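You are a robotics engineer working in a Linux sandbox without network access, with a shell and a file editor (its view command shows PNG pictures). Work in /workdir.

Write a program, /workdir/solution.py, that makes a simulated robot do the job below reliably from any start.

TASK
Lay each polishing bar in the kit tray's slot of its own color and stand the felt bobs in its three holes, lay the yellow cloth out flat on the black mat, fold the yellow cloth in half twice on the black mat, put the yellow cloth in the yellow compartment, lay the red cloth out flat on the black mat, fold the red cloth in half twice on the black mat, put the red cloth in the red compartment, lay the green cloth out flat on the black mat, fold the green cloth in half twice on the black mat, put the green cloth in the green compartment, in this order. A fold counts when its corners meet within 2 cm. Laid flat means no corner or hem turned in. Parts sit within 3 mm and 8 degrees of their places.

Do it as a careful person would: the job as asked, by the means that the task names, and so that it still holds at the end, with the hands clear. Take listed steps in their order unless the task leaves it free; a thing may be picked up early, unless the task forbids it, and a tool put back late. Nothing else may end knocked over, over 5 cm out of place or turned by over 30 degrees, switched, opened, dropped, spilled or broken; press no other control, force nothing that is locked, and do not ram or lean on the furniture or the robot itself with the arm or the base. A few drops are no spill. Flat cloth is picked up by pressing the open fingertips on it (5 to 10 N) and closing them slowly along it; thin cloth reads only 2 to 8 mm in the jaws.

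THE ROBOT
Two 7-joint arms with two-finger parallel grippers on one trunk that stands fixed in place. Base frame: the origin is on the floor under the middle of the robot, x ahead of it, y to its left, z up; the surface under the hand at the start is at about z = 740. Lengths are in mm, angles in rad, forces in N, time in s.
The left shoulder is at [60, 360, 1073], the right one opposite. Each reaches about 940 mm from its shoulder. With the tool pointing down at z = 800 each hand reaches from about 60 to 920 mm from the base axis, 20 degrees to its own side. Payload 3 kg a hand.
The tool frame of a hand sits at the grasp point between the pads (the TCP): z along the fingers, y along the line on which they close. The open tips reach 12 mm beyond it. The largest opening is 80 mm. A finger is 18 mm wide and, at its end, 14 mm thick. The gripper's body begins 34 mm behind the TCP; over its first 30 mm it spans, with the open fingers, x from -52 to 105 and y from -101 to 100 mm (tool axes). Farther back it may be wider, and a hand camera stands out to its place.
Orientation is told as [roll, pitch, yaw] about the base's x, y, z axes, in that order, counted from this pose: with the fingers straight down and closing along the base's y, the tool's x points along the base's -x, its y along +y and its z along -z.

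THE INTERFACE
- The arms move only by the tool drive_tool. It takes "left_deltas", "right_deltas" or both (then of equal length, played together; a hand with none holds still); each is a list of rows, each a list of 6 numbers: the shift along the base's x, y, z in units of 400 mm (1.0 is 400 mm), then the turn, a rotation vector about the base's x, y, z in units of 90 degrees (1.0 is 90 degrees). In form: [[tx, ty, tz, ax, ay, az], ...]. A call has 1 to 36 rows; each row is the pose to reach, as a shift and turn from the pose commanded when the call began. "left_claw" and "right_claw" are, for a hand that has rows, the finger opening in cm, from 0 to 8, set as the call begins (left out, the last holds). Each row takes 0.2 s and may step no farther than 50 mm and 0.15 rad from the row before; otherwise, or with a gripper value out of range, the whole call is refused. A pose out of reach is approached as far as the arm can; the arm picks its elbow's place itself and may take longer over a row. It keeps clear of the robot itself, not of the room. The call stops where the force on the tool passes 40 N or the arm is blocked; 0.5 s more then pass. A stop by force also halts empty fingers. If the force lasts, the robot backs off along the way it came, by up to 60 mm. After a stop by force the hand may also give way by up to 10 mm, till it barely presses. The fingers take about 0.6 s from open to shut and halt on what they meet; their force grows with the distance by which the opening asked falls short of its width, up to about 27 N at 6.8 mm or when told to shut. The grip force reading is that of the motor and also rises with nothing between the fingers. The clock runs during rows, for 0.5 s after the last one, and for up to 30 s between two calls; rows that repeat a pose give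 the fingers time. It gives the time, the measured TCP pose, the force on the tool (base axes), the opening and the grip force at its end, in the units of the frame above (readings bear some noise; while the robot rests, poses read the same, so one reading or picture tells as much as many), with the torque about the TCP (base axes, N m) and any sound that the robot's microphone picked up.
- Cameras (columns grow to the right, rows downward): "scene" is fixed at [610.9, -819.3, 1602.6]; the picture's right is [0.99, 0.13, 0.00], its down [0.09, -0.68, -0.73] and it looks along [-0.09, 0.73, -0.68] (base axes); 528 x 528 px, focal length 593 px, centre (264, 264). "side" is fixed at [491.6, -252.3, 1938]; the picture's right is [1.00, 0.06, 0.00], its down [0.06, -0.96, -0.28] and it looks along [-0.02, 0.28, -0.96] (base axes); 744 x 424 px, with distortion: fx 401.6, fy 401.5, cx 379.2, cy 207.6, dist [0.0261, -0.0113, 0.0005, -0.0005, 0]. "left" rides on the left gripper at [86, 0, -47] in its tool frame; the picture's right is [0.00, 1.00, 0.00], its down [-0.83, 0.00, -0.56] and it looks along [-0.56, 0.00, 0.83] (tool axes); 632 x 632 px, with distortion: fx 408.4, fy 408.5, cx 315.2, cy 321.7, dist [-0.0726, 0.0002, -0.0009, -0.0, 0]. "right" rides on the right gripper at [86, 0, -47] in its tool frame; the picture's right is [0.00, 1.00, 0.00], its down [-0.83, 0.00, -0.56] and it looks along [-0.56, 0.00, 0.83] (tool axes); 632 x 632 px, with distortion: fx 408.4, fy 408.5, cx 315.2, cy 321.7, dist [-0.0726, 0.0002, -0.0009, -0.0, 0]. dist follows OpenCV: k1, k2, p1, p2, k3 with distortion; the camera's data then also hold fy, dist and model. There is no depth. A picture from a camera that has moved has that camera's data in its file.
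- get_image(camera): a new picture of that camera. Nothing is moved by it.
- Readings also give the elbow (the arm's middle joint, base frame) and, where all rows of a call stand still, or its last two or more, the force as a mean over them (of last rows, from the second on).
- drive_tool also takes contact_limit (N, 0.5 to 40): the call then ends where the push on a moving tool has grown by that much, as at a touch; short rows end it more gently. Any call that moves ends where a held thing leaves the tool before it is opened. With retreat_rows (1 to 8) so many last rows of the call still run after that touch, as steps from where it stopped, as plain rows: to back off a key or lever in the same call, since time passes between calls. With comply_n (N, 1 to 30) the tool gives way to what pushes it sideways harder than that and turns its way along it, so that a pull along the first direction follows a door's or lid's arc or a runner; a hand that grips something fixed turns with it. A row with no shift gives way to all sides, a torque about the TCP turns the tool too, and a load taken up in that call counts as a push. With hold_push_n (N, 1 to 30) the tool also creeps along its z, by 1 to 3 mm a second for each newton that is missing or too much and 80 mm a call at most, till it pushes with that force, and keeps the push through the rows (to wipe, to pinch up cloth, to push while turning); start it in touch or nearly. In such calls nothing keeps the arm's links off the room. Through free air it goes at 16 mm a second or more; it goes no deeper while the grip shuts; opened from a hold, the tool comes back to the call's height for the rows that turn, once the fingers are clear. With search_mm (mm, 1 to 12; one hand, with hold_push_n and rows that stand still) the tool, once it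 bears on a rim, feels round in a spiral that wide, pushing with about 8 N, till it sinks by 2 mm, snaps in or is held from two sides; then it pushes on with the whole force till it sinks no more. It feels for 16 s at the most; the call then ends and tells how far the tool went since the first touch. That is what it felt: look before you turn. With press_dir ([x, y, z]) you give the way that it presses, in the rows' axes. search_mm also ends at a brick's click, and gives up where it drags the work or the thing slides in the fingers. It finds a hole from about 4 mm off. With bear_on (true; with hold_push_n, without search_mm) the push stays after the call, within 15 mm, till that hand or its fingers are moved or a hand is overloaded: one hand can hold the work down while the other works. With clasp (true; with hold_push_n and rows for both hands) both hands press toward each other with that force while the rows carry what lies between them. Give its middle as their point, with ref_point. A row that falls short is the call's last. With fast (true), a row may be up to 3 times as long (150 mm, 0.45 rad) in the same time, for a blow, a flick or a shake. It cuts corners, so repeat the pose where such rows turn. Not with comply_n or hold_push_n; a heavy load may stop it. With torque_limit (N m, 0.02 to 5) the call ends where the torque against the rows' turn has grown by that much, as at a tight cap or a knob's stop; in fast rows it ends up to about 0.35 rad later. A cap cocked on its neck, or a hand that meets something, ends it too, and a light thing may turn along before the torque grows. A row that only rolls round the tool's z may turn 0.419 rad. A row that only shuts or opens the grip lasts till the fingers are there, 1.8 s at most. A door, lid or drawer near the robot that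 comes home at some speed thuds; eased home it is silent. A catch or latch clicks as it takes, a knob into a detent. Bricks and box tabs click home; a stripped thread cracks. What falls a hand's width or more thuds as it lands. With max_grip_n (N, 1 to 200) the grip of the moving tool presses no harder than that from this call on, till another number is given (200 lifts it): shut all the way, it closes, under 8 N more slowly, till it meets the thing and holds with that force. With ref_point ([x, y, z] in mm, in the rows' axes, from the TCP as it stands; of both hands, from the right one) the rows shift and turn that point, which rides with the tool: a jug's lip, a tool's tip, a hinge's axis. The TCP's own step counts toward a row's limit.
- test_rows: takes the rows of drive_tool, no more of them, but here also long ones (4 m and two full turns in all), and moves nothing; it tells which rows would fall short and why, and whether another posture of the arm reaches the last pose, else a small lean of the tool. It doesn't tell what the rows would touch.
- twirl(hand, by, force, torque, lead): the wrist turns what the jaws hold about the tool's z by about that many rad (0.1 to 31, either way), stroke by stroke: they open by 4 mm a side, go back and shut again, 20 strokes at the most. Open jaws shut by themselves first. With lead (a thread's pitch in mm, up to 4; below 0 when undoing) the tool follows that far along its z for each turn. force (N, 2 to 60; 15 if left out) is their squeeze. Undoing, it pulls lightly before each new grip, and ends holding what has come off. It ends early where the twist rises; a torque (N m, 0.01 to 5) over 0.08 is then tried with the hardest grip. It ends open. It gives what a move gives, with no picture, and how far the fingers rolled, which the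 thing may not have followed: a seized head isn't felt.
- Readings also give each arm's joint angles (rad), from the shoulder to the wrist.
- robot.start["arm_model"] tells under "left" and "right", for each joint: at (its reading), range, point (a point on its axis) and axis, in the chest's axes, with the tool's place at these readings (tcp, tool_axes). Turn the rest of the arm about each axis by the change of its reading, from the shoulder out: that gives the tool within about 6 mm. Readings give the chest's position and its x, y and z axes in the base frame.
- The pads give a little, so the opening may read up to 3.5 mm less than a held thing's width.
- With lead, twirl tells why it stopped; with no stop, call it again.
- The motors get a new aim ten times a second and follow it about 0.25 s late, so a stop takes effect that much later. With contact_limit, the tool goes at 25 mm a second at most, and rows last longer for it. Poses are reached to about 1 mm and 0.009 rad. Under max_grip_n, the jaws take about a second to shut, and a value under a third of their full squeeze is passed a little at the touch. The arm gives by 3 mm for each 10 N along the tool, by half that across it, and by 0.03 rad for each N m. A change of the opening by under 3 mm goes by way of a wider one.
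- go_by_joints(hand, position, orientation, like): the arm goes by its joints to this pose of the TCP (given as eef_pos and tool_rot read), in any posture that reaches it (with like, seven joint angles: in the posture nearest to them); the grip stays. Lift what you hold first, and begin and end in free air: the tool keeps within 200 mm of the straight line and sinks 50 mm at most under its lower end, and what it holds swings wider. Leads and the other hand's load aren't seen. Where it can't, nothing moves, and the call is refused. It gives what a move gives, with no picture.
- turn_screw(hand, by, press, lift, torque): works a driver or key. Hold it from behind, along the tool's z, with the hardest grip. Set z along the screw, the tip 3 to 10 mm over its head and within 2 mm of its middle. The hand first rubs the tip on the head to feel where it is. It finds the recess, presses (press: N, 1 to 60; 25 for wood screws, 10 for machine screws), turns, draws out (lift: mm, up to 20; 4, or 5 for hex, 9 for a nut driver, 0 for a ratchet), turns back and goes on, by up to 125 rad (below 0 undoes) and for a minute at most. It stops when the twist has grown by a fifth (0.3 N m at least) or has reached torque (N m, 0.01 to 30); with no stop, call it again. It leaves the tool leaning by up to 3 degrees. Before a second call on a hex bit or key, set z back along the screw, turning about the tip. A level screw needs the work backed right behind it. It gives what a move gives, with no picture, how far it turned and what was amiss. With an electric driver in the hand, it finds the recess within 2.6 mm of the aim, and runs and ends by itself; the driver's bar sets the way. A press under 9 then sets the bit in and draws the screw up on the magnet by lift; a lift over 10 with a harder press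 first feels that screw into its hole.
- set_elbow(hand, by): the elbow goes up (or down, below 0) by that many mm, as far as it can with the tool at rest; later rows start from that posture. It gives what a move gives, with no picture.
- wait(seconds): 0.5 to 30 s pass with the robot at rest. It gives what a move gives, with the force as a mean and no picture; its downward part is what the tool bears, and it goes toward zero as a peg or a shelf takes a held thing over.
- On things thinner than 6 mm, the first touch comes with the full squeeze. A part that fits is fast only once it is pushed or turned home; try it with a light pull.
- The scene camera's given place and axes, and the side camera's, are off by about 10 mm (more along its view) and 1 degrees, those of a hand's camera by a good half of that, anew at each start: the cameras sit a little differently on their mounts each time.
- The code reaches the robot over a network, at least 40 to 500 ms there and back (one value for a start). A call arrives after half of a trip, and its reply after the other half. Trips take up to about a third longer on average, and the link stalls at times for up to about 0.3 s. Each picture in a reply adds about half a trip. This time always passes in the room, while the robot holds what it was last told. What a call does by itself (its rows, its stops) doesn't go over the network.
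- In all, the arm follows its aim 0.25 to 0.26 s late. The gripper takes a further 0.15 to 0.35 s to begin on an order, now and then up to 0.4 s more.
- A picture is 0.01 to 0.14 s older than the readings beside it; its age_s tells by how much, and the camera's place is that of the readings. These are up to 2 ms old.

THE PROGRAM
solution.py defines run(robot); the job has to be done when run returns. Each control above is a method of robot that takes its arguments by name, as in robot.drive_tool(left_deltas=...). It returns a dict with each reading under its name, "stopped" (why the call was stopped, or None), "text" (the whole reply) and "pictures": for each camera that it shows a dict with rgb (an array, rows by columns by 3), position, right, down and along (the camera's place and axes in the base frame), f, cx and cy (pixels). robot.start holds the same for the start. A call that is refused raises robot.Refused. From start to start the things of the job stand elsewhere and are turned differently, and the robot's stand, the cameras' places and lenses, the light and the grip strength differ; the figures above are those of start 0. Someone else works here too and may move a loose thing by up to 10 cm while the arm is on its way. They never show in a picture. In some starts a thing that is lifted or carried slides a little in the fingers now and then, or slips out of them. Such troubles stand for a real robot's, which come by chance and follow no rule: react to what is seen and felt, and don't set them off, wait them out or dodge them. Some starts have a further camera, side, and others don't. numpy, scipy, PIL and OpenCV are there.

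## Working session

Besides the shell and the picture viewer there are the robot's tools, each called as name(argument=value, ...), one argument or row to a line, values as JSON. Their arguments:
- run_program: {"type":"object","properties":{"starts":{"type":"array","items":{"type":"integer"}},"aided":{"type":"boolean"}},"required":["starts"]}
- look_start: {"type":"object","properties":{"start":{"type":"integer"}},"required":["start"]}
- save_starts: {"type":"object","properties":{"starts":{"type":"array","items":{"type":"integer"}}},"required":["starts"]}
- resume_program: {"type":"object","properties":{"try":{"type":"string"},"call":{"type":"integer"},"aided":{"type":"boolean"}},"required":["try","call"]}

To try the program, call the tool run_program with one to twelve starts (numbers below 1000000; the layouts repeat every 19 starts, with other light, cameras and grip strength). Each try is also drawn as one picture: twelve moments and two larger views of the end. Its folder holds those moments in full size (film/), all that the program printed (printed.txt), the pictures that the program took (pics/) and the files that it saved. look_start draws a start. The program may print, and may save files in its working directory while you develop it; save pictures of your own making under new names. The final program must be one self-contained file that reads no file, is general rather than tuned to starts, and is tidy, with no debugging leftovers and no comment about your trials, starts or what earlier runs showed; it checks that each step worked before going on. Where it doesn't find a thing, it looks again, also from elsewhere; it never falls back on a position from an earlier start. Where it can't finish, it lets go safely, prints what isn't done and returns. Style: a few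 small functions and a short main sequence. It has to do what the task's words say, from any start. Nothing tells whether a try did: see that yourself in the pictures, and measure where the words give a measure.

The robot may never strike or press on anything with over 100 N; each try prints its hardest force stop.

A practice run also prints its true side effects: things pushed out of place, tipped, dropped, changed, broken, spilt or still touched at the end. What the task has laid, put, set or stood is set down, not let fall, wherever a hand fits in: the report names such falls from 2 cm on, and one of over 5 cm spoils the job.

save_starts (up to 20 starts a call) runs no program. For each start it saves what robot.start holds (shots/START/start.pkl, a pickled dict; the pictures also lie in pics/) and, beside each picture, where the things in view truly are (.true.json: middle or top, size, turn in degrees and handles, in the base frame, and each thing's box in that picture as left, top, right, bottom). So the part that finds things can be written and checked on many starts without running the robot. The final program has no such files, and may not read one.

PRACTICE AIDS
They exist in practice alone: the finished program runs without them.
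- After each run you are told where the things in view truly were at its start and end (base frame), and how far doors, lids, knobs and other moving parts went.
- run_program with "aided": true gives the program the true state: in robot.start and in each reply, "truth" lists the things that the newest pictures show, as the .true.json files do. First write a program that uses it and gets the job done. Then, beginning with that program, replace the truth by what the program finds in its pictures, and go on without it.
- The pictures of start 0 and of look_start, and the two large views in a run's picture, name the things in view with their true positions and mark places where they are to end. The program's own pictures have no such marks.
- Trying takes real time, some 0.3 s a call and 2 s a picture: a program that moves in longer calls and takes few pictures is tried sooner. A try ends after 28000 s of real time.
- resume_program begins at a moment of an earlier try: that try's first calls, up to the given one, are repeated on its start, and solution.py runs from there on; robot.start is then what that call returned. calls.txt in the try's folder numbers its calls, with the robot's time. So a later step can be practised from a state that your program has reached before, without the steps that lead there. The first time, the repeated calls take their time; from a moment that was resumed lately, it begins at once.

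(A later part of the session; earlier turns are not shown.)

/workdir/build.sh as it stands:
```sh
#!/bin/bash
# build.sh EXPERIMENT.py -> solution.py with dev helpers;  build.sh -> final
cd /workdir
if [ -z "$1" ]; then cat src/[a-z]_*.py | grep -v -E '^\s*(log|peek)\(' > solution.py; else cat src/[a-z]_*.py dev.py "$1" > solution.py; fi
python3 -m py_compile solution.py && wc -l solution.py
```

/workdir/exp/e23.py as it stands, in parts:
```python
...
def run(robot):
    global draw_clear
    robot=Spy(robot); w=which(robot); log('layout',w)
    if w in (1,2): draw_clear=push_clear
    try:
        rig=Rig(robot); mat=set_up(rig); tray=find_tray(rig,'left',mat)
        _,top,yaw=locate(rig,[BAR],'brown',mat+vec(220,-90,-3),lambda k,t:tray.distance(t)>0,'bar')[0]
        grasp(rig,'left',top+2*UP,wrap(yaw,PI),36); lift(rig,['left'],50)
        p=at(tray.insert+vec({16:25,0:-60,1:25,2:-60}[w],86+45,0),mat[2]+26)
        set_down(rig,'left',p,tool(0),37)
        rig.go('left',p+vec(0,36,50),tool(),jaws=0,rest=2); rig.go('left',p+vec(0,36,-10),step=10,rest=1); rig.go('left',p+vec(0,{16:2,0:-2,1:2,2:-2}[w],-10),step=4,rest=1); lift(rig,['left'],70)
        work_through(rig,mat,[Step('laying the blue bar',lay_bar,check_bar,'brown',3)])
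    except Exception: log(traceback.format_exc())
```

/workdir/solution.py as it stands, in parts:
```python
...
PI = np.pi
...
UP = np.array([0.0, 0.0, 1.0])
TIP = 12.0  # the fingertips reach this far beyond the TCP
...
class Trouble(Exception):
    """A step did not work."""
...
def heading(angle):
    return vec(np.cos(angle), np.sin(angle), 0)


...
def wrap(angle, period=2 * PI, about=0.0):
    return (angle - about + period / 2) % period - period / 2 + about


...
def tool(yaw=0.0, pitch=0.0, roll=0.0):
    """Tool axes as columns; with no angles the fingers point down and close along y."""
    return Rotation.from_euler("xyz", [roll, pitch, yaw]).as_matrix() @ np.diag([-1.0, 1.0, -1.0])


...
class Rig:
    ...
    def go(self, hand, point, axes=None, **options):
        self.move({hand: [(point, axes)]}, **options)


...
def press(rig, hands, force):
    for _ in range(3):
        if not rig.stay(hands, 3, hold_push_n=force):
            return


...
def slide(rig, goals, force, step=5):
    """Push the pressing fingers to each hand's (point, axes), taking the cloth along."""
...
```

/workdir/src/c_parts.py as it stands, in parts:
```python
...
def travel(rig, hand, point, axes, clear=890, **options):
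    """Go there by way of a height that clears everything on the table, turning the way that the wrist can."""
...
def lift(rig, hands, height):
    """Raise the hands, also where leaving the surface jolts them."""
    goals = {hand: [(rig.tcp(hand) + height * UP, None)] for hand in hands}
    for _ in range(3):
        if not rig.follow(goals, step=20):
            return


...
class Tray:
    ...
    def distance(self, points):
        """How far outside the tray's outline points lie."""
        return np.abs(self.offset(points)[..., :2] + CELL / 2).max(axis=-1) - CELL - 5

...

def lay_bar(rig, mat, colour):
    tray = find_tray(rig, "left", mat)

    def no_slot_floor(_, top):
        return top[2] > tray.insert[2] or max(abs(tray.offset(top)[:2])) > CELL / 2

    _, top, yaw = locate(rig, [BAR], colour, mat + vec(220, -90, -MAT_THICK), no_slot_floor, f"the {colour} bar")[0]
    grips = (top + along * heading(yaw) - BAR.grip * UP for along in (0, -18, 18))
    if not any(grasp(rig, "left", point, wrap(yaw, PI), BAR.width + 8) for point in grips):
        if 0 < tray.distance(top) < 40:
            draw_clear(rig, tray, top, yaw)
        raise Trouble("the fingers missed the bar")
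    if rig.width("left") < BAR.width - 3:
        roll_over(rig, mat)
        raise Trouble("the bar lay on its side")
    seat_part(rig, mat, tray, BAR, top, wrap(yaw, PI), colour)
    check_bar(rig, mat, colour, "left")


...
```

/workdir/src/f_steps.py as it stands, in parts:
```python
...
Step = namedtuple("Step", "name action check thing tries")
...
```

run_program(
  starts=[0,1,2,16],
  aided=true,
)

```text
start 0: the program ran to its end; ended at 182 s after 114 calls; force stops 3, the hardest at 40 N; side effects: none; picture: runs/036_start0/film.png
truly, at the start (base frame, mm): felt bob middle [728.0, -94.0, 772.0], turned -62.0 degrees; felt bob middle [747.0, -129.0, 772.0], turned -62.0 degrees; felt bob middle [766.0, -165.0, 772.0], turned -62.0 degrees; white polishing bar middle [732.0, 62.0, 752.0], turned -96.0 degrees; brown polishing bar middle [690.0, 1.0, 752.0], turned -97.0 degrees; blue polishing bar middle [714.0, 140.0, 752.0], turned -94.0 degrees; yellow cloth middle [430.0, 384.0, 755.0]; black mat top [480.0, 130.0, 743.0], turned -90.0 degrees; yellow compartment top [427.0, -122.0, 746.0], turned -90.0 degrees; red cloth middle [602.0, 380.0, 753.0]; red compartment top [427.0, -288.0, 746.0], turned -90.0 degrees; green cloth middle [716.0, 236.0, 755.0]; green compartment top [593.0, -288.0, 746.0], turned -90.0 degrees; cream impeller middle [385.0, -550.0, 746.0], turned -76.0 degrees; hose tail middle [560.0, -545.0, 776.0], turned -90.0 degrees; cream impeller middle [467.0, -550.0, 746.0], turned -68.0 degrees
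truly, at the end (base frame, mm): felt bob middle [728.0, -94.0, 772.0], turned -62.0 degrees; felt bob middle [747.0, -129.0, 772.0], turned -62.0 degrees; felt bob middle [766.0, -165.0, 772.0], turned -62.0 degrees; white polishing bar middle [732.0, 62.0, 752.0], turned -96.0 degrees; brown polishing bar middle [594.0, -124.0, 775.0], turned -91.0 degrees; blue polishing bar middle [714.0, 140.0, 752.0], turned -94.0 degrees; yellow cloth middle [430.0, 384.0, 755.0]; black mat top [480.0, 130.0, 743.0], turned -90.0 degrees; yellow compartment top [429.0, -123.0, 746.0], turned -90.0 degrees; red cloth middle [602.0, 380.0, 753.0]; red compartment top [428.0, -289.0, 746.0], turned -90.0 degrees; green cloth middle [716.0, 236.0, 755.0]; green compartment top [594.0, -290.0, 746.0], turned -90.0 degrees; red poppet middle [560.0, -489.0, 765.0], turned -90.0 degrees; hose tail middle [560.0, -545.0, 776.0], turned -90.0 degrees; cream impeller middle [467.0, -550.0, 746.0], turned -68.0 degrees
laying the blue bar: the fingers missed the bar
laying the blue bar: done

start 1: the program ran to its end; ended at 240 s after 149 calls; force stops 0; side effects: none; picture: runs/036_start1/film.png
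truly, at the start (base frame, mm): felt bob middle [761.0, -102.0, 772.0], turned -120.0 degrees; felt bob middle [741.0, -137.0, 772.0], turned -120.0 degrees; felt bob middle [721.0, -172.0, 772.0], turned -120.0 degrees; white polishing bar middle [714.0, 56.0, 752.0], turned -87.0 degrees; brown polishing bar middle [690.0, -2.0, 752.0], turned -92.0 degrees; blue polishing bar middle [722.0, 137.0, 752.0], turned -81.0 degrees; yellow cloth middle [430.0, 384.0, 755.0]; black mat top [480.0, 130.0, 743.0], turned -90.0 degrees; yellow compartment top [427.0, -122.0, 746.0], turned -90.0 degrees; red cloth middle [602.0, 380.0, 753.0]; red compartment top [427.0, -288.0, 746.0], turned -90.0 degrees; green cloth middle [716.0, 236.0, 755.0]; green compartment top [593.0, -288.0, 746.0], turned -90.0 degrees; narrow drilled block middle [741.0, -137.0, 751.0], turned -120.0 degrees; polishing kit tray middle [510.0, -205.0, 757.0], turned -90.0 degrees; red poppet middle [560.0, -489.0, 765.0], turned -90.0 degrees
truly, at the end (base frame, mm): felt bob middle [761.0, -102.0, 772.0], turned -120.0 degrees; felt bob middle [741.0, -137.0, 772.0], turned -120.0 degrees; felt bob middle [721.0, -172.0, 772.0], turned -120.0 degrees; white polishing bar middle [714.0, 56.0, 752.0], turned -87.0 degrees; brown polishing bar middle [484.0, -8.0, 755.0], turned -71.0 degrees; blue polishing bar middle [722.0, 137.0, 752.0], turned -81.0 degrees; yellow cloth middle [430.0, 384.0, 755.0]; black mat top [480.0, 130.0, 743.0], turned -90.0 degrees; yellow compartment top [428.0, -123.0, 746.0], turned -90.0 degrees; red cloth middle [602.0, 380.0, 753.0]; red compartment top [428.0, -289.0, 746.0], turned -90.0 degrees; green cloth middle [716.0, 236.0, 755.0]; green compartment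 top [594.0, -289.0, 746.0], turned -90.0 degrees; red poppet middle [560.0, -489.0, 765.0], turned -90.0 degrees; hose tail middle [560.0, -545.0, 776.0], turned -90.0 degrees; cream impeller middle [467.0, -550.0, 746.0], turned -68.0 degrees
laying the blue bar: the fingers missed the bar
laying the blue bar: the fingers missed the bar
laying the blue bar: the fingers missed the bar

start 2: the program ran to its end; ended at 206 s after 141 calls; force stops 0; side effects: none; picture: runs/036_start2/film.png
truly, at the start (base frame, mm): felt bob middle [797.0, 0.0, 772.0], turned -66.0 degrees; felt bob middle [813.0, -37.0, 772.0], turned -66.0 degrees; felt bob middle [830.0, -73.0, 772.0], turned -66.0 degrees; white polishing bar middle [690.0, 58.0, 752.0], turned -87.0 degrees; brown polishing bar middle [701.0, 0.0, 752.0], turned -83.0 degrees; blue polishing bar middle [736.0, 131.0, 752.0], turned -77.0 degrees; yellow cloth middle [430.0, 384.0, 755.0]; black mat top [480.0, 130.0, 743.0], turned -90.0 degrees; yellow compartment top [427.0, -122.0, 746.0], turned -90.0 degrees; red cloth middle [602.0, 380.0, 753.0]; red compartment top [427.0, -288.0, 746.0], turned -90.0 degrees; green cloth middle [716.0, 236.0, 755.0]; green compartment top [593.0, -288.0, 746.0], turned -90.0 degrees; cream impeller middle [385.0, -550.0, 746.0], turned -76.0 degrees; hose tail middle [560.0, -545.0, 776.0], turned -90.0 degrees; cream impeller middle [467.0, -550.0, 746.0], turned -68.0 degrees
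truly, at the end (base frame, mm): felt bob middle [797.0, 0.0, 772.0], turned -66.0 degrees; felt bob middle [813.0, -37.0, 772.0], turned -66.0 degrees; felt bob middle [830.0, -73.0, 772.0], turned -66.0 degrees; white polishing bar middle [690.0, 58.0, 752.0], turned -87.0 degrees; brown polishing bar middle [594.0, -124.0, 775.0], turned -89.0 degrees; blue polishing bar middle [736.0, 131.0, 752.0], turned -77.0 degrees; yellow cloth middle [430.0, 384.0, 755.0]; black mat top [480.0, 130.0, 743.0], turned -90.0 degrees; yellow compartment top [428.0, -126.0, 746.0], turned -89.0 degrees; red cloth middle [602.0, 380.0, 753.0]; red compartment top [430.0, -292.0, 746.0], turned -89.0 degrees; green cloth middle [716.0, 236.0, 755.0]; green compartment top [596.0, -290.0, 746.0], turned -89.0 degrees; red poppet middle [560.0, -489.0, 765.0], turned -90.0 degrees; hose tail middle [560.0, -545.0, 776.0], turned -90.0 degrees; cream impeller middle [467.0, -550.0, 746.0], turned -68.0 degrees
laying the blue bar: the fingers missed the bar
laying the blue bar: the fingers missed the bar
laying the blue bar: done

start 16: the program ran to its end; ended at 126 s after 73 calls; force stops 0; side effects: none; picture: runs/036_start16/film.png
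truly, at the start (base frame, mm): felt bob middle [784.0, -5.0, 772.0], turned -86.0 degrees; felt bob middle [786.0, -45.0, 772.0], turned -86.0 degrees; felt bob middle [789.0, -85.0, 772.0], turned -86.0 degrees; white polishing bar middle [729.0, 58.0, 752.0], turned -76.0 degrees; brown polishing bar middle [686.0, 1.0, 752.0], turned -91.0 degrees; blue polishing bar middle [695.0, 145.0, 752.0], turned -90.0 degrees; yellow cloth middle [430.0, 384.0, 755.0]; black mat top [480.0, 130.0, 743.0], turned -90.0 degrees; yellow compartment top [427.0, -122.0, 746.0], turned -90.0 degrees; red cloth middle [602.0, 380.0, 753.0]; red compartment top [427.0, -288.0, 746.0], turned -90.0 degrees; green cloth middle [716.0, 236.0, 755.0]; green compartment top [593.0, -288.0, 746.0], turned -90.0 degrees; cream impeller middle [385.0, -550.0, 746.0], turned -76.0 degrees; cream impeller middle [467.0, -550.0, 746.0], turned -68.0 degrees; cream impeller middle [385.0, -635.0, 746.0], turned -90.0 degrees
truly, at the end (base frame, mm): felt bob middle [784.0, -5.0, 772.0], turned -86.0 degrees; felt bob middle [786.0, -45.0, 772.0], turned -86.0 degrees; felt bob middle [789.0, -85.0, 772.0], turned -86.0 degrees; white polishing bar middle [729.0, 58.0, 752.0], turned -76.0 degrees; brown polishing bar middle [594.0, -122.0, 775.0], turned -90.0 degrees; blue polishing bar middle [695.0, 145.0, 752.0], turned -90.0 degrees; yellow cloth middle [430.0, 384.0, 755.0]; black mat top [480.0, 130.0, 743.0], turned -90.0 degrees; yellow compartment top [427.0, -121.0, 746.0], turned -90.0 degrees; red cloth middle [602.0, 380.0, 753.0]; red compartment top [426.0, -287.0, 746.0], turned -90.0 degrees; green cloth middle [716.0, 236.0, 755.0]; green compartment top [592.0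, -288.0, 746.0], turned -90.0 degrees; red poppet middle [560.0, -489.0, 765.0], turned -90.0 degrees; hose tail middle [560.0, -545.0, 776.0], turned -90.0 degrees; cream impeller middle [467.0, -550.0, 746.0], turned -68.0 degrees
laying the blue bar: done
```

```bash
cd /workdir; cp old/v34/solution.py solution.py; for s in 0 16 1 2; do echo == $s; grep -E 'SEEN the' runs/036_start$s/log.txt | cut -c1-50; done
```

```text
== 0
  SEEN the brown bar 89 [532.5,-12.9,764.0] [532.1
  SEEN the brown bar 89 [530.1,-3.9,764.0] [529.7,
== 16
  SEEN the brown bar 89 [685.7,0.5,763.9] [685.7,0
== 1
  SEEN the brown bar 89 [615.9,-16.1,764.0] [616.1
  SEEN the brown bar 89 [615.9,-16.3,764.0] [616.1
  SEEN the brown bar 89 [554.6,-11.0,764.0] [554.4
  SEEN the brown bar 89 [482.8,-9.2,764.0] [482.5,
== 2
  SEEN the brown bar 89 [534.3,-17.8,764.1] [534.3
  SEEN the brown bar 89 [470.8,-11.1,764.1] [470.9
  SEEN the brown bar 89 [526.5,8.6,764.1] [526.3,8
```

View /workdir/tmp/m2.png

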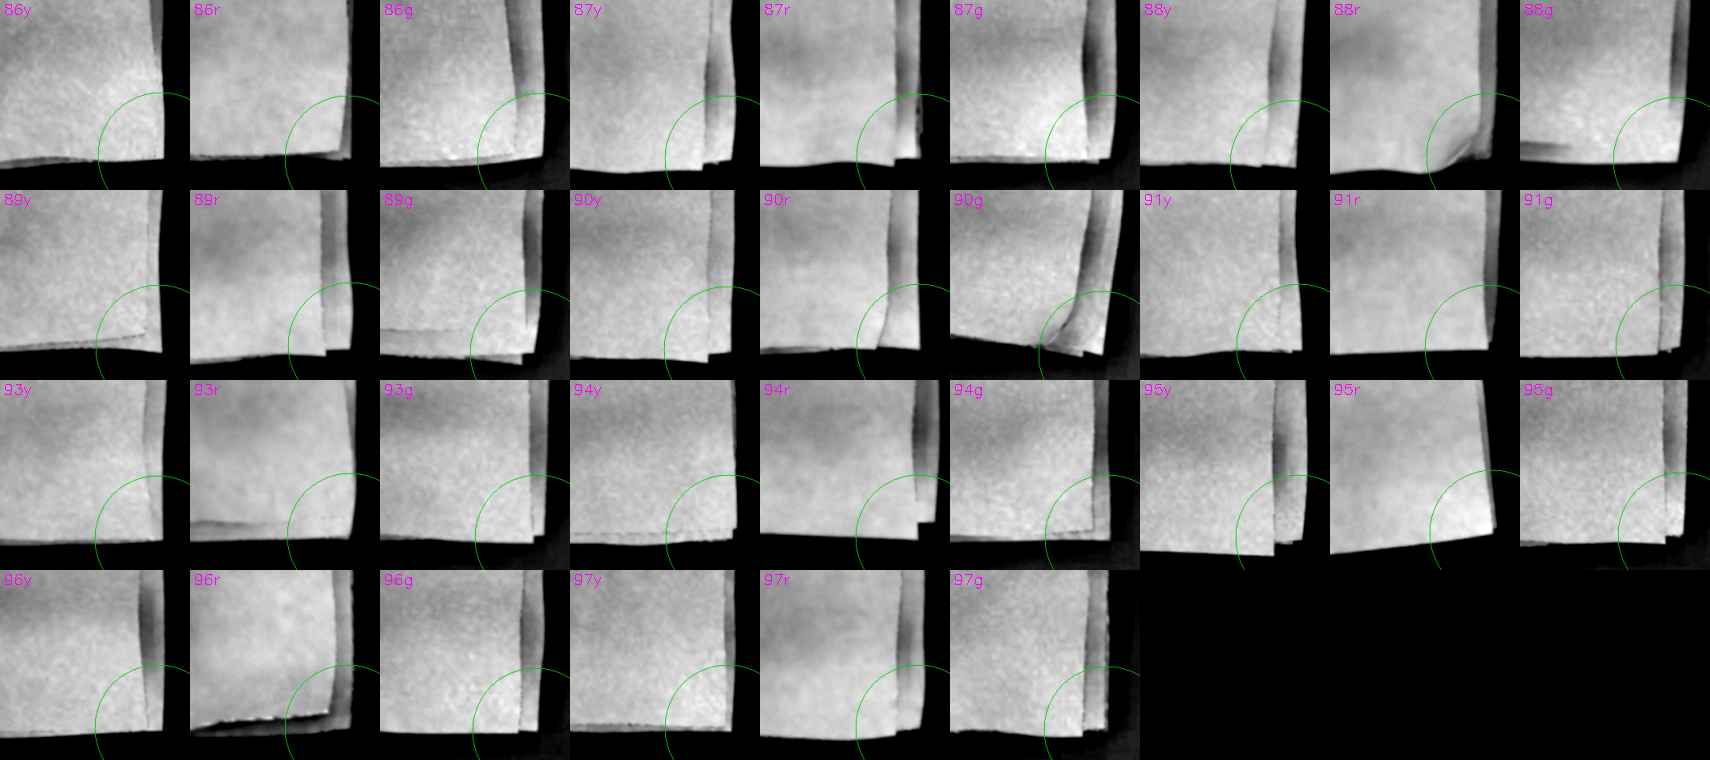

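View /workdir/tmp/m3.png

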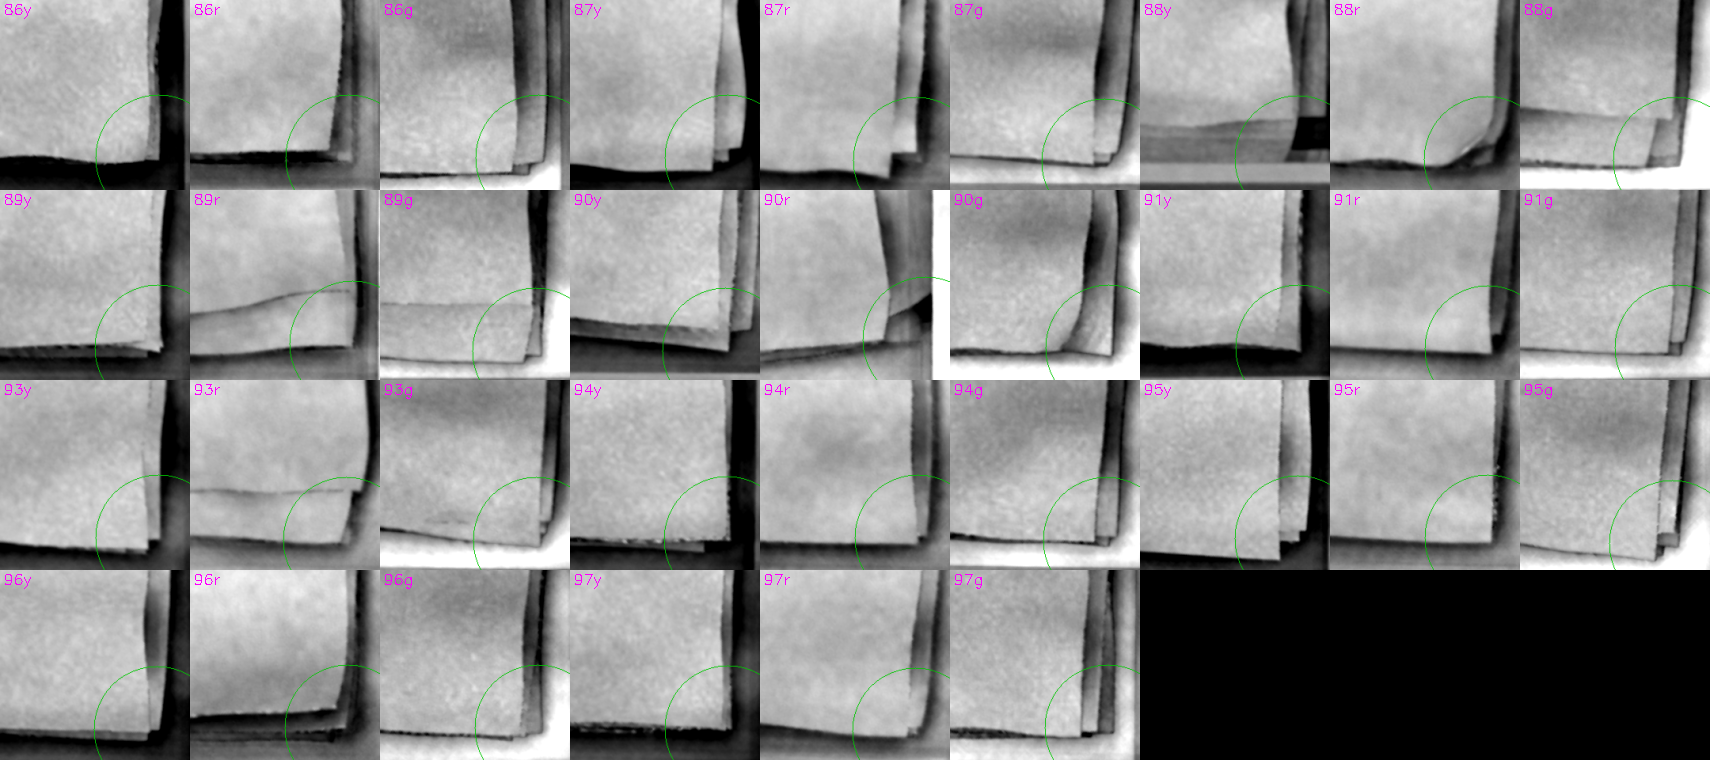

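```bash
cd /workdir; grep -E 'draw_clear' runs/036_start0/log.txt | cut -c1-140; python3 - <<'E'
s=open('exp/e23.py').read().replace("'brown'","'blue'").replace("    if w in (1,2): draw_clear=push_clear\n","").replace("'blue',3)]","'blue',5),Step('the yellow cloth',pack_cloth,check_cloth,'yellow',1)]")
open('exp/e23.py','w').write(s)
E
./build.sh exp/e23.py
```

```text
t98 lay_bar/draw_clear/travel n2 l[534.0,-13.4,814.7] F[0,0,-1] w0.3 g21 
t99 lay_bar/draw_clear n5 l[533.3,-13.4,782.0] F[0,-1,-1] w0.3 g21 
t100 lay_bar/draw_clear/press n3 l[533.8,-13.6,779.1] F[-2,0,2] w0.3 g21 T[0,-1] 
t102 lay_bar/draw_clear/slide n9 l[534.7,-13.7,779.3] F[0,-1,0] w13.5 g0 T[-2,0] stopped in row 3 (left hand): the force on the tool passed 
t103 lay_bar/draw_clear/slide/press n3 l[534.8,-13.9,779.2] F[-4,1,5] w0.2 g0 T[-4,0] 
t105 lay_bar/draw_clear/slide n9 l[549.4,-7.6,779.0] F[0,1,2] w0.2 g0 T[-3,1] stopped in row 8 (left hand): the force on the tool passed its
t106 lay_bar/draw_clear/slide/press n3 l[549.2,-7.8,779.0] F[-2,1,5] w0.2 g0 T[-1,3] 
t107 lay_bar/draw_clear/slide n3 l[551.5,-7.6,779.2] F[0,1,2] w0.2 g0 T[3,3] stopped in row 3 (left hand): the force on the tool passed its 
t108 lay_bar/draw_clear/slide/press n3 l[551.6,-7.7,779.2] F[-1,1,5] w0.2 g0 T[2,-2] 
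t109 lay_bar/draw_clear/slide n3 l[557.0,-6.5,779.2] F[-2,-2,4] w0.2 g0 T[0,5] 
t113 lay_bar/draw_clear/slide n18 l[508.7,12.6,779.2] F[3,0,4] w0.2 g1 T[5,-3] 
t116 lay_bar/draw_clear/slide n9 l[532.5,19.5,779.2] F[-1,-1,1] w0.3 g0 T[1,-1] 
t117 lay_bar/draw_clear/lift n3 l[533.4,19.3,838.2] F[0,0,0] w0.2 g0 
1530 solution.py
```

run_program(
  starts=[1,2,16],
  aided=true,
)

```text
start 1: the program ran to its end; ended at 408 s after 229 calls; force stops 0; side effects: none; picture: runs/037_start1/film.png
truly, at the start (base frame, mm): felt bob middle [761.0, -102.0, 772.0], turned -120.0 degrees; felt bob middle [741.0, -137.0, 772.0], turned -120.0 degrees; felt bob middle [721.0, -172.0, 772.0], turned -120.0 degrees; white polishing bar middle [714.0, 56.0, 752.0], turned -87.0 degrees; brown polishing bar middle [690.0, -2.0, 752.0], turned -92.0 degrees; blue polishing bar middle [722.0, 137.0, 752.0], turned -81.0 degrees; yellow cloth middle [430.0, 384.0, 755.0]; black mat top [480.0, 130.0, 743.0], turned -90.0 degrees; yellow compartment top [427.0, -122.0, 746.0], turned -90.0 degrees; red cloth middle [602.0, 380.0, 753.0]; red compartment top [427.0, -288.0, 746.0], turned -90.0 degrees; green cloth middle [716.0, 236.0, 755.0]; green compartment top [593.0, -288.0, 746.0], turned -90.0 degrees; narrow drilled block middle [741.0, -137.0, 751.0], turned -120.0 degrees; polishing kit tray middle [510.0, -205.0, 757.0], turned -90.0 degrees; red poppet middle [560.0, -489.0, 765.0], turned -90.0 degrees
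truly, at the end (base frame, mm): felt bob middle [761.0, -102.0, 772.0], turned -120.0 degrees; felt bob middle [741.0, -137.0, 772.0], turned -120.0 degrees; felt bob middle [721.0, -172.0, 772.0], turned -120.0 degrees; white polishing bar middle [733.0, 60.0, 752.0], turned -82.0 degrees; brown polishing bar middle [736.0, -3.0, 752.0], turned -110.0 degrees; blue polishing bar middle [593.0, -181.0, 775.0], turned -91.0 degrees; yellow cloth middle [467.0, 128.0, 744.0]; black mat top [480.0, 130.0, 743.0], turned -90.0 degrees; yellow compartment top [428.0, -126.0, 746.0], turned -91.0 degrees; red cloth middle [602.0, 380.0, 753.0]; red compartment top [426.0, -292.0, 746.0], turned -91.0 degrees; green cloth middle [717.0, 237.0, 755.0]; green compartment top [592.0, -294.0, 746.0], turned -91.0 degrees; red poppet middle [560.0, -489.0, 765.0], turned -90.0 degrees; hose tail middle [560.0, -545.0, 776.0], turned -90.0 degrees; cream impeller middle [467.0, -550.0, 746.0], turned -68.0 degrees
laying the blue bar: the fingers missed the bar
laying the blue bar: done
the yellow cloth: a corner is turned in

start 2: the program ran to its end; ended at 543 s after 330 calls; force stops 7, the hardest at 40 N; side effects: none; picture: runs/037_start2/film.png
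truly, at the start (base frame, mm): felt bob middle [797.0, 0.0, 772.0], turned -66.0 degrees; felt bob middle [813.0, -37.0, 772.0], turned -66.0 degrees; felt bob middle [830.0, -73.0, 772.0], turned -66.0 degrees; white polishing bar middle [690.0, 58.0, 752.0], turned -87.0 degrees; brown polishing bar middle [701.0, 0.0, 752.0], turned -83.0 degrees; blue polishing bar middle [736.0, 131.0, 752.0], turned -77.0 degrees; yellow cloth middle [430.0, 384.0, 755.0]; black mat top [480.0, 130.0, 743.0], turned -90.0 degrees; yellow compartment top [427.0, -122.0, 746.0], turned -90.0 degrees; red cloth middle [602.0, 380.0, 753.0]; red compartment top [427.0, -288.0, 746.0], turned -90.0 degrees; green cloth middle [716.0, 236.0, 755.0]; green compartment top [593.0, -288.0, 746.0], turned -90.0 degrees; cream impeller middle [385.0, -550.0, 746.0], turned -76.0 degrees; hose tail middle [560.0, -545.0, 776.0], turned -90.0 degrees; cream impeller middle [467.0, -550.0, 746.0], turned -68.0 degrees
truly, at the end (base frame, mm): felt bob middle [797.0, 0.0, 772.0], turned -66.0 degrees; felt bob middle [813.0, -37.0, 772.0], turned -66.0 degrees; felt bob middle [830.0, -73.0, 772.0], turned -66.0 degrees; white polishing bar middle [732.0, 68.0, 752.0], turned -77.0 degrees; brown polishing bar middle [701.0, 0.0, 752.0], turned -83.0 degrees; blue polishing bar middle [597.0, -172.0, 775.0], turned -91.0 degrees; yellow cloth middle [439.0, -118.0, 753.0]; black mat top [480.0, 130.0, 743.0], turned -90.0 degrees; yellow compartment top [431.0, -119.0, 746.0], turned -90.0 degrees; red cloth middle [602.0, 380.0, 753.0]; red compartment top [430.0, -285.0, 746.0], turned -90.0 degrees; green cloth middle [716.0, 237.0, 755.0]; green compartment top [596.0, -286.0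, 746.0], turned -90.0 degrees; red poppet middle [560.0, -489.0, 765.0], turned -90.0 degrees; hose tail middle [560.0, -545.0, 776.0], turned -90.0 degrees; cream impeller middle [467.0, -550.0, 746.0], turned -68.0 degrees
laying the blue bar: the fingers missed the bar
laying the blue bar: the fingers missed the bar
laying the blue bar: done
the yellow cloth: done

start 16: the program ran to its end; ended at 368 s after 247 calls; force stops 1, the hardest at 40 N; side effects: none; picture: runs/037_start16/film.png
truly, at the start (base frame, mm): felt bob middle [784.0, -5.0, 772.0], turned -86.0 degrees; felt bob middle [786.0, -45.0, 772.0], turned -86.0 degrees; felt bob middle [789.0, -85.0, 772.0], turned -86.0 degrees; white polishing bar middle [729.0, 58.0, 752.0], turned -76.0 degrees; brown polishing bar middle [686.0, 1.0, 752.0], turned -91.0 degrees; blue polishing bar middle [695.0, 145.0, 752.0], turned -90.0 degrees; yellow cloth middle [430.0, 384.0, 755.0]; black mat top [480.0, 130.0, 743.0], turned -90.0 degrees; yellow compartment top [427.0, -122.0, 746.0], turned -90.0 degrees; red cloth middle [602.0, 380.0, 753.0]; red compartment top [427.0, -288.0, 746.0], turned -90.0 degrees; green cloth middle [716.0, 236.0, 755.0]; green compartment top [593.0, -288.0, 746.0], turned -90.0 degrees; cream impeller middle [385.0, -550.0, 746.0], turned -76.0 degrees; cream impeller middle [467.0, -550.0, 746.0], turned -68.0 degrees; cream impeller middle [385.0, -635.0, 746.0], turned -90.0 degrees
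truly, at the end (base frame, mm): felt bob middle [784.0, -5.0, 772.0], turned -86.0 degrees; felt bob middle [786.0, -45.0, 772.0], turned -86.0 degrees; felt bob middle [789.0, -85.0, 772.0], turned -86.0 degrees; white polishing bar middle [729.0, 58.0, 752.0], turned -76.0 degrees; brown polishing bar middle [688.0, 6.0, 752.0], turned -97.0 degrees; blue polishing bar middle [544.0, -30.0, 754.0], turned -92.0 degrees; yellow cloth middle [430.0, 384.0, 755.0]; black mat top [480.0, 130.0, 743.0], turned -90.0 degrees; yellow compartment top [429.0, -130.0, 746.0], turned -91.0 degrees; red cloth middle [602.0, 380.0, 753.0]; red compartment top [426.0, -296.0, 746.0], turned -91.0 degrees; green cloth middle [716.0, 236.0, 755.0]; green compartment top [592.0, -299.0, 746.0], turned -91.0 degrees; red poppet middle [560.0, -489.0, 765.0], turned -90.0 degrees; hose tail middle [560.0, -545.0, 776.0], turned -90.0 degrees; cream impeller middle [467.0, -550.0, 746.0], turned -68.0 degrees
laying the blue bar: the fingers missed the bar
laying the blue bar: the fingers missed the bar
laying the blue bar: the fingers missed the bar
laying the blue bar: the fingers missed the bar
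laying the blue bar: the fingers missed the bar
```

```bash
cd /workdir; ./build.sh; python3 tmp/lint.py | tail -1; for s in 16 1 2; do echo == $s; grep -E 'SEEN the' runs/037_start$s/log.txt | cut -c1-50; grep -B1 'DONE blue' -A1 runs/037_start$s/log.txt | tail -1 | cut -c1-30; done; python3 -c "
import cv2,numpy as np
cv2.imwrite('tmp/m.png',cv2.resize(np.vstack([cv2.imread(f'tmp/m{m}.png') for m in '01e']),None,fx=.75,fy=.75,interpolation=cv2.INTER_AREA))"
```

```text
1431 solution.py
139 functions; longest (22, 'fit_mounts') []
== 16
  SEEN the blue bar 89 [613.4,-27.0,782.1] [609.8,
  SEEN the blue bar 89 [612.1,-27.3,785.5] [609.8,
  SEEN the blue bar 89 [597.5,-27.6,764.0] [597.7,
  SEEN the blue bar 89 [584.7,-28.5,764.0] [584.5,
  SEEN the blue bar 89 [573.3,-28.6,764.0] [573.3,
  SEEN the blue bar 89 [557.6,-29.8,764.0] [557.5,
== 1
  SEEN the blue bar 89 [610.0,-22.1,785.6] [608.1,
  SEEN the blue bar 89 [603.3,-7.4,763.5] [603.1,-
t189 pick_cloth/find_cloth/sur
== 2
  SEEN the blue bar 89 [534.3,-18.3,764.2] [534.3,
  SEEN the blue bar 89 [531.9,-10.9,764.2] [531.9,
  SEEN the blue bar 89 [525.5,-2.5,764.2] [525.5,-
t235 pick_cloth/find_cloth/sur
```

View /workdir/tmp/m.png

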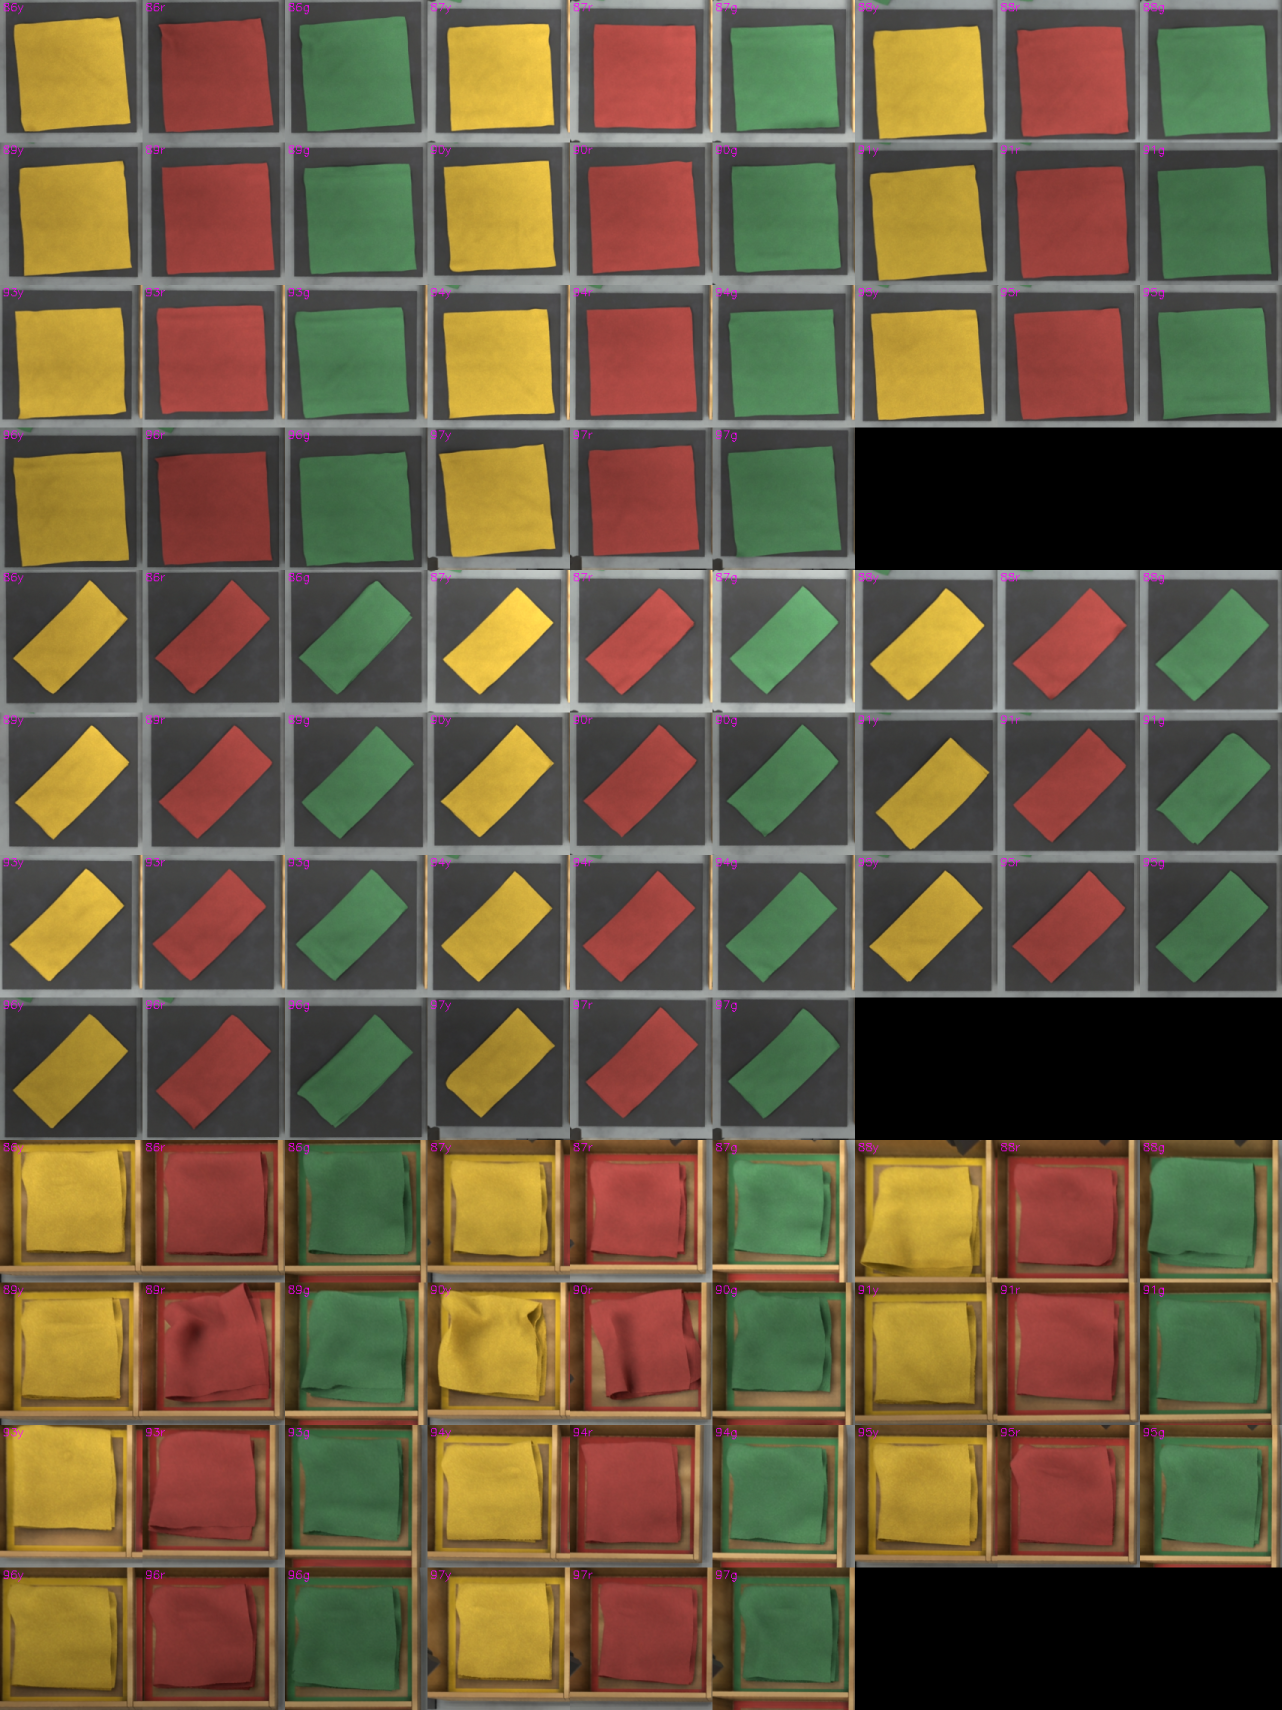

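```bash
cd /workdir; mkdir -p old/v37; cp -r src solution.py old/v37/; cp old/v34/src/c_parts.py src/c_parts.py; python3 - <<'E'
def sub(f,a,b):
    s=open(f).read(); assert s.count(a)==1,(f,a); open(f,'w').write(s.replace(a,b))
c='src/c_parts.py'
sub(c,'''def lay_bar(rig''','''def roll_clear(rig, tray, top, yaw):
    """Press shut fingers on the outer edge of a bar that lies against the tray and roll it away from the wall."""
    across, axes = heading(yaw + PI / 2), tool(wrap(yaw, PI))
    away = max(across, -across, key=lambda way: tray.distance(top + way))
    travel(rig, "left", top + 19 * away + (TIP + 40) * UP, axes, top[2] + 80, jaws=0, rest=1)
    rig.go("left", top + 19 * away + (TIP + 7) * UP, axes, step=10, rest=1)
    press(rig, ["left"], 4)
    slide(rig, {"left": (top + 54 * away, axes)}, 4, 2)
    lift(rig, ["left"], 60)


def lay_bar(rig''')
sub(c,'''        raise Trouble("the fingers missed the bar")
''','''        if 0 < tray.distance(top) < 40:
            roll_clear(rig, tray, top, yaw)
        raise Trouble("the fingers missed the bar")
''')
sub('exp/e23.py',",Step('the yellow cloth',pack_cloth,check_cloth,'yellow',1)","")
sub('exp/e23.py','{16:25,0:-60,1:25,2:-60}','{16:25,0:-60,1:25,2:-60,4:-10,10:-130}')
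sub('exp/e23.py','{16:2,0:-2,1:2,2:-2}','{16:2,0:-2,1:2,2:-2,4:-6,10:2}')
E
./build.sh exp/e23.py
```

```text
1529 solution.py
```

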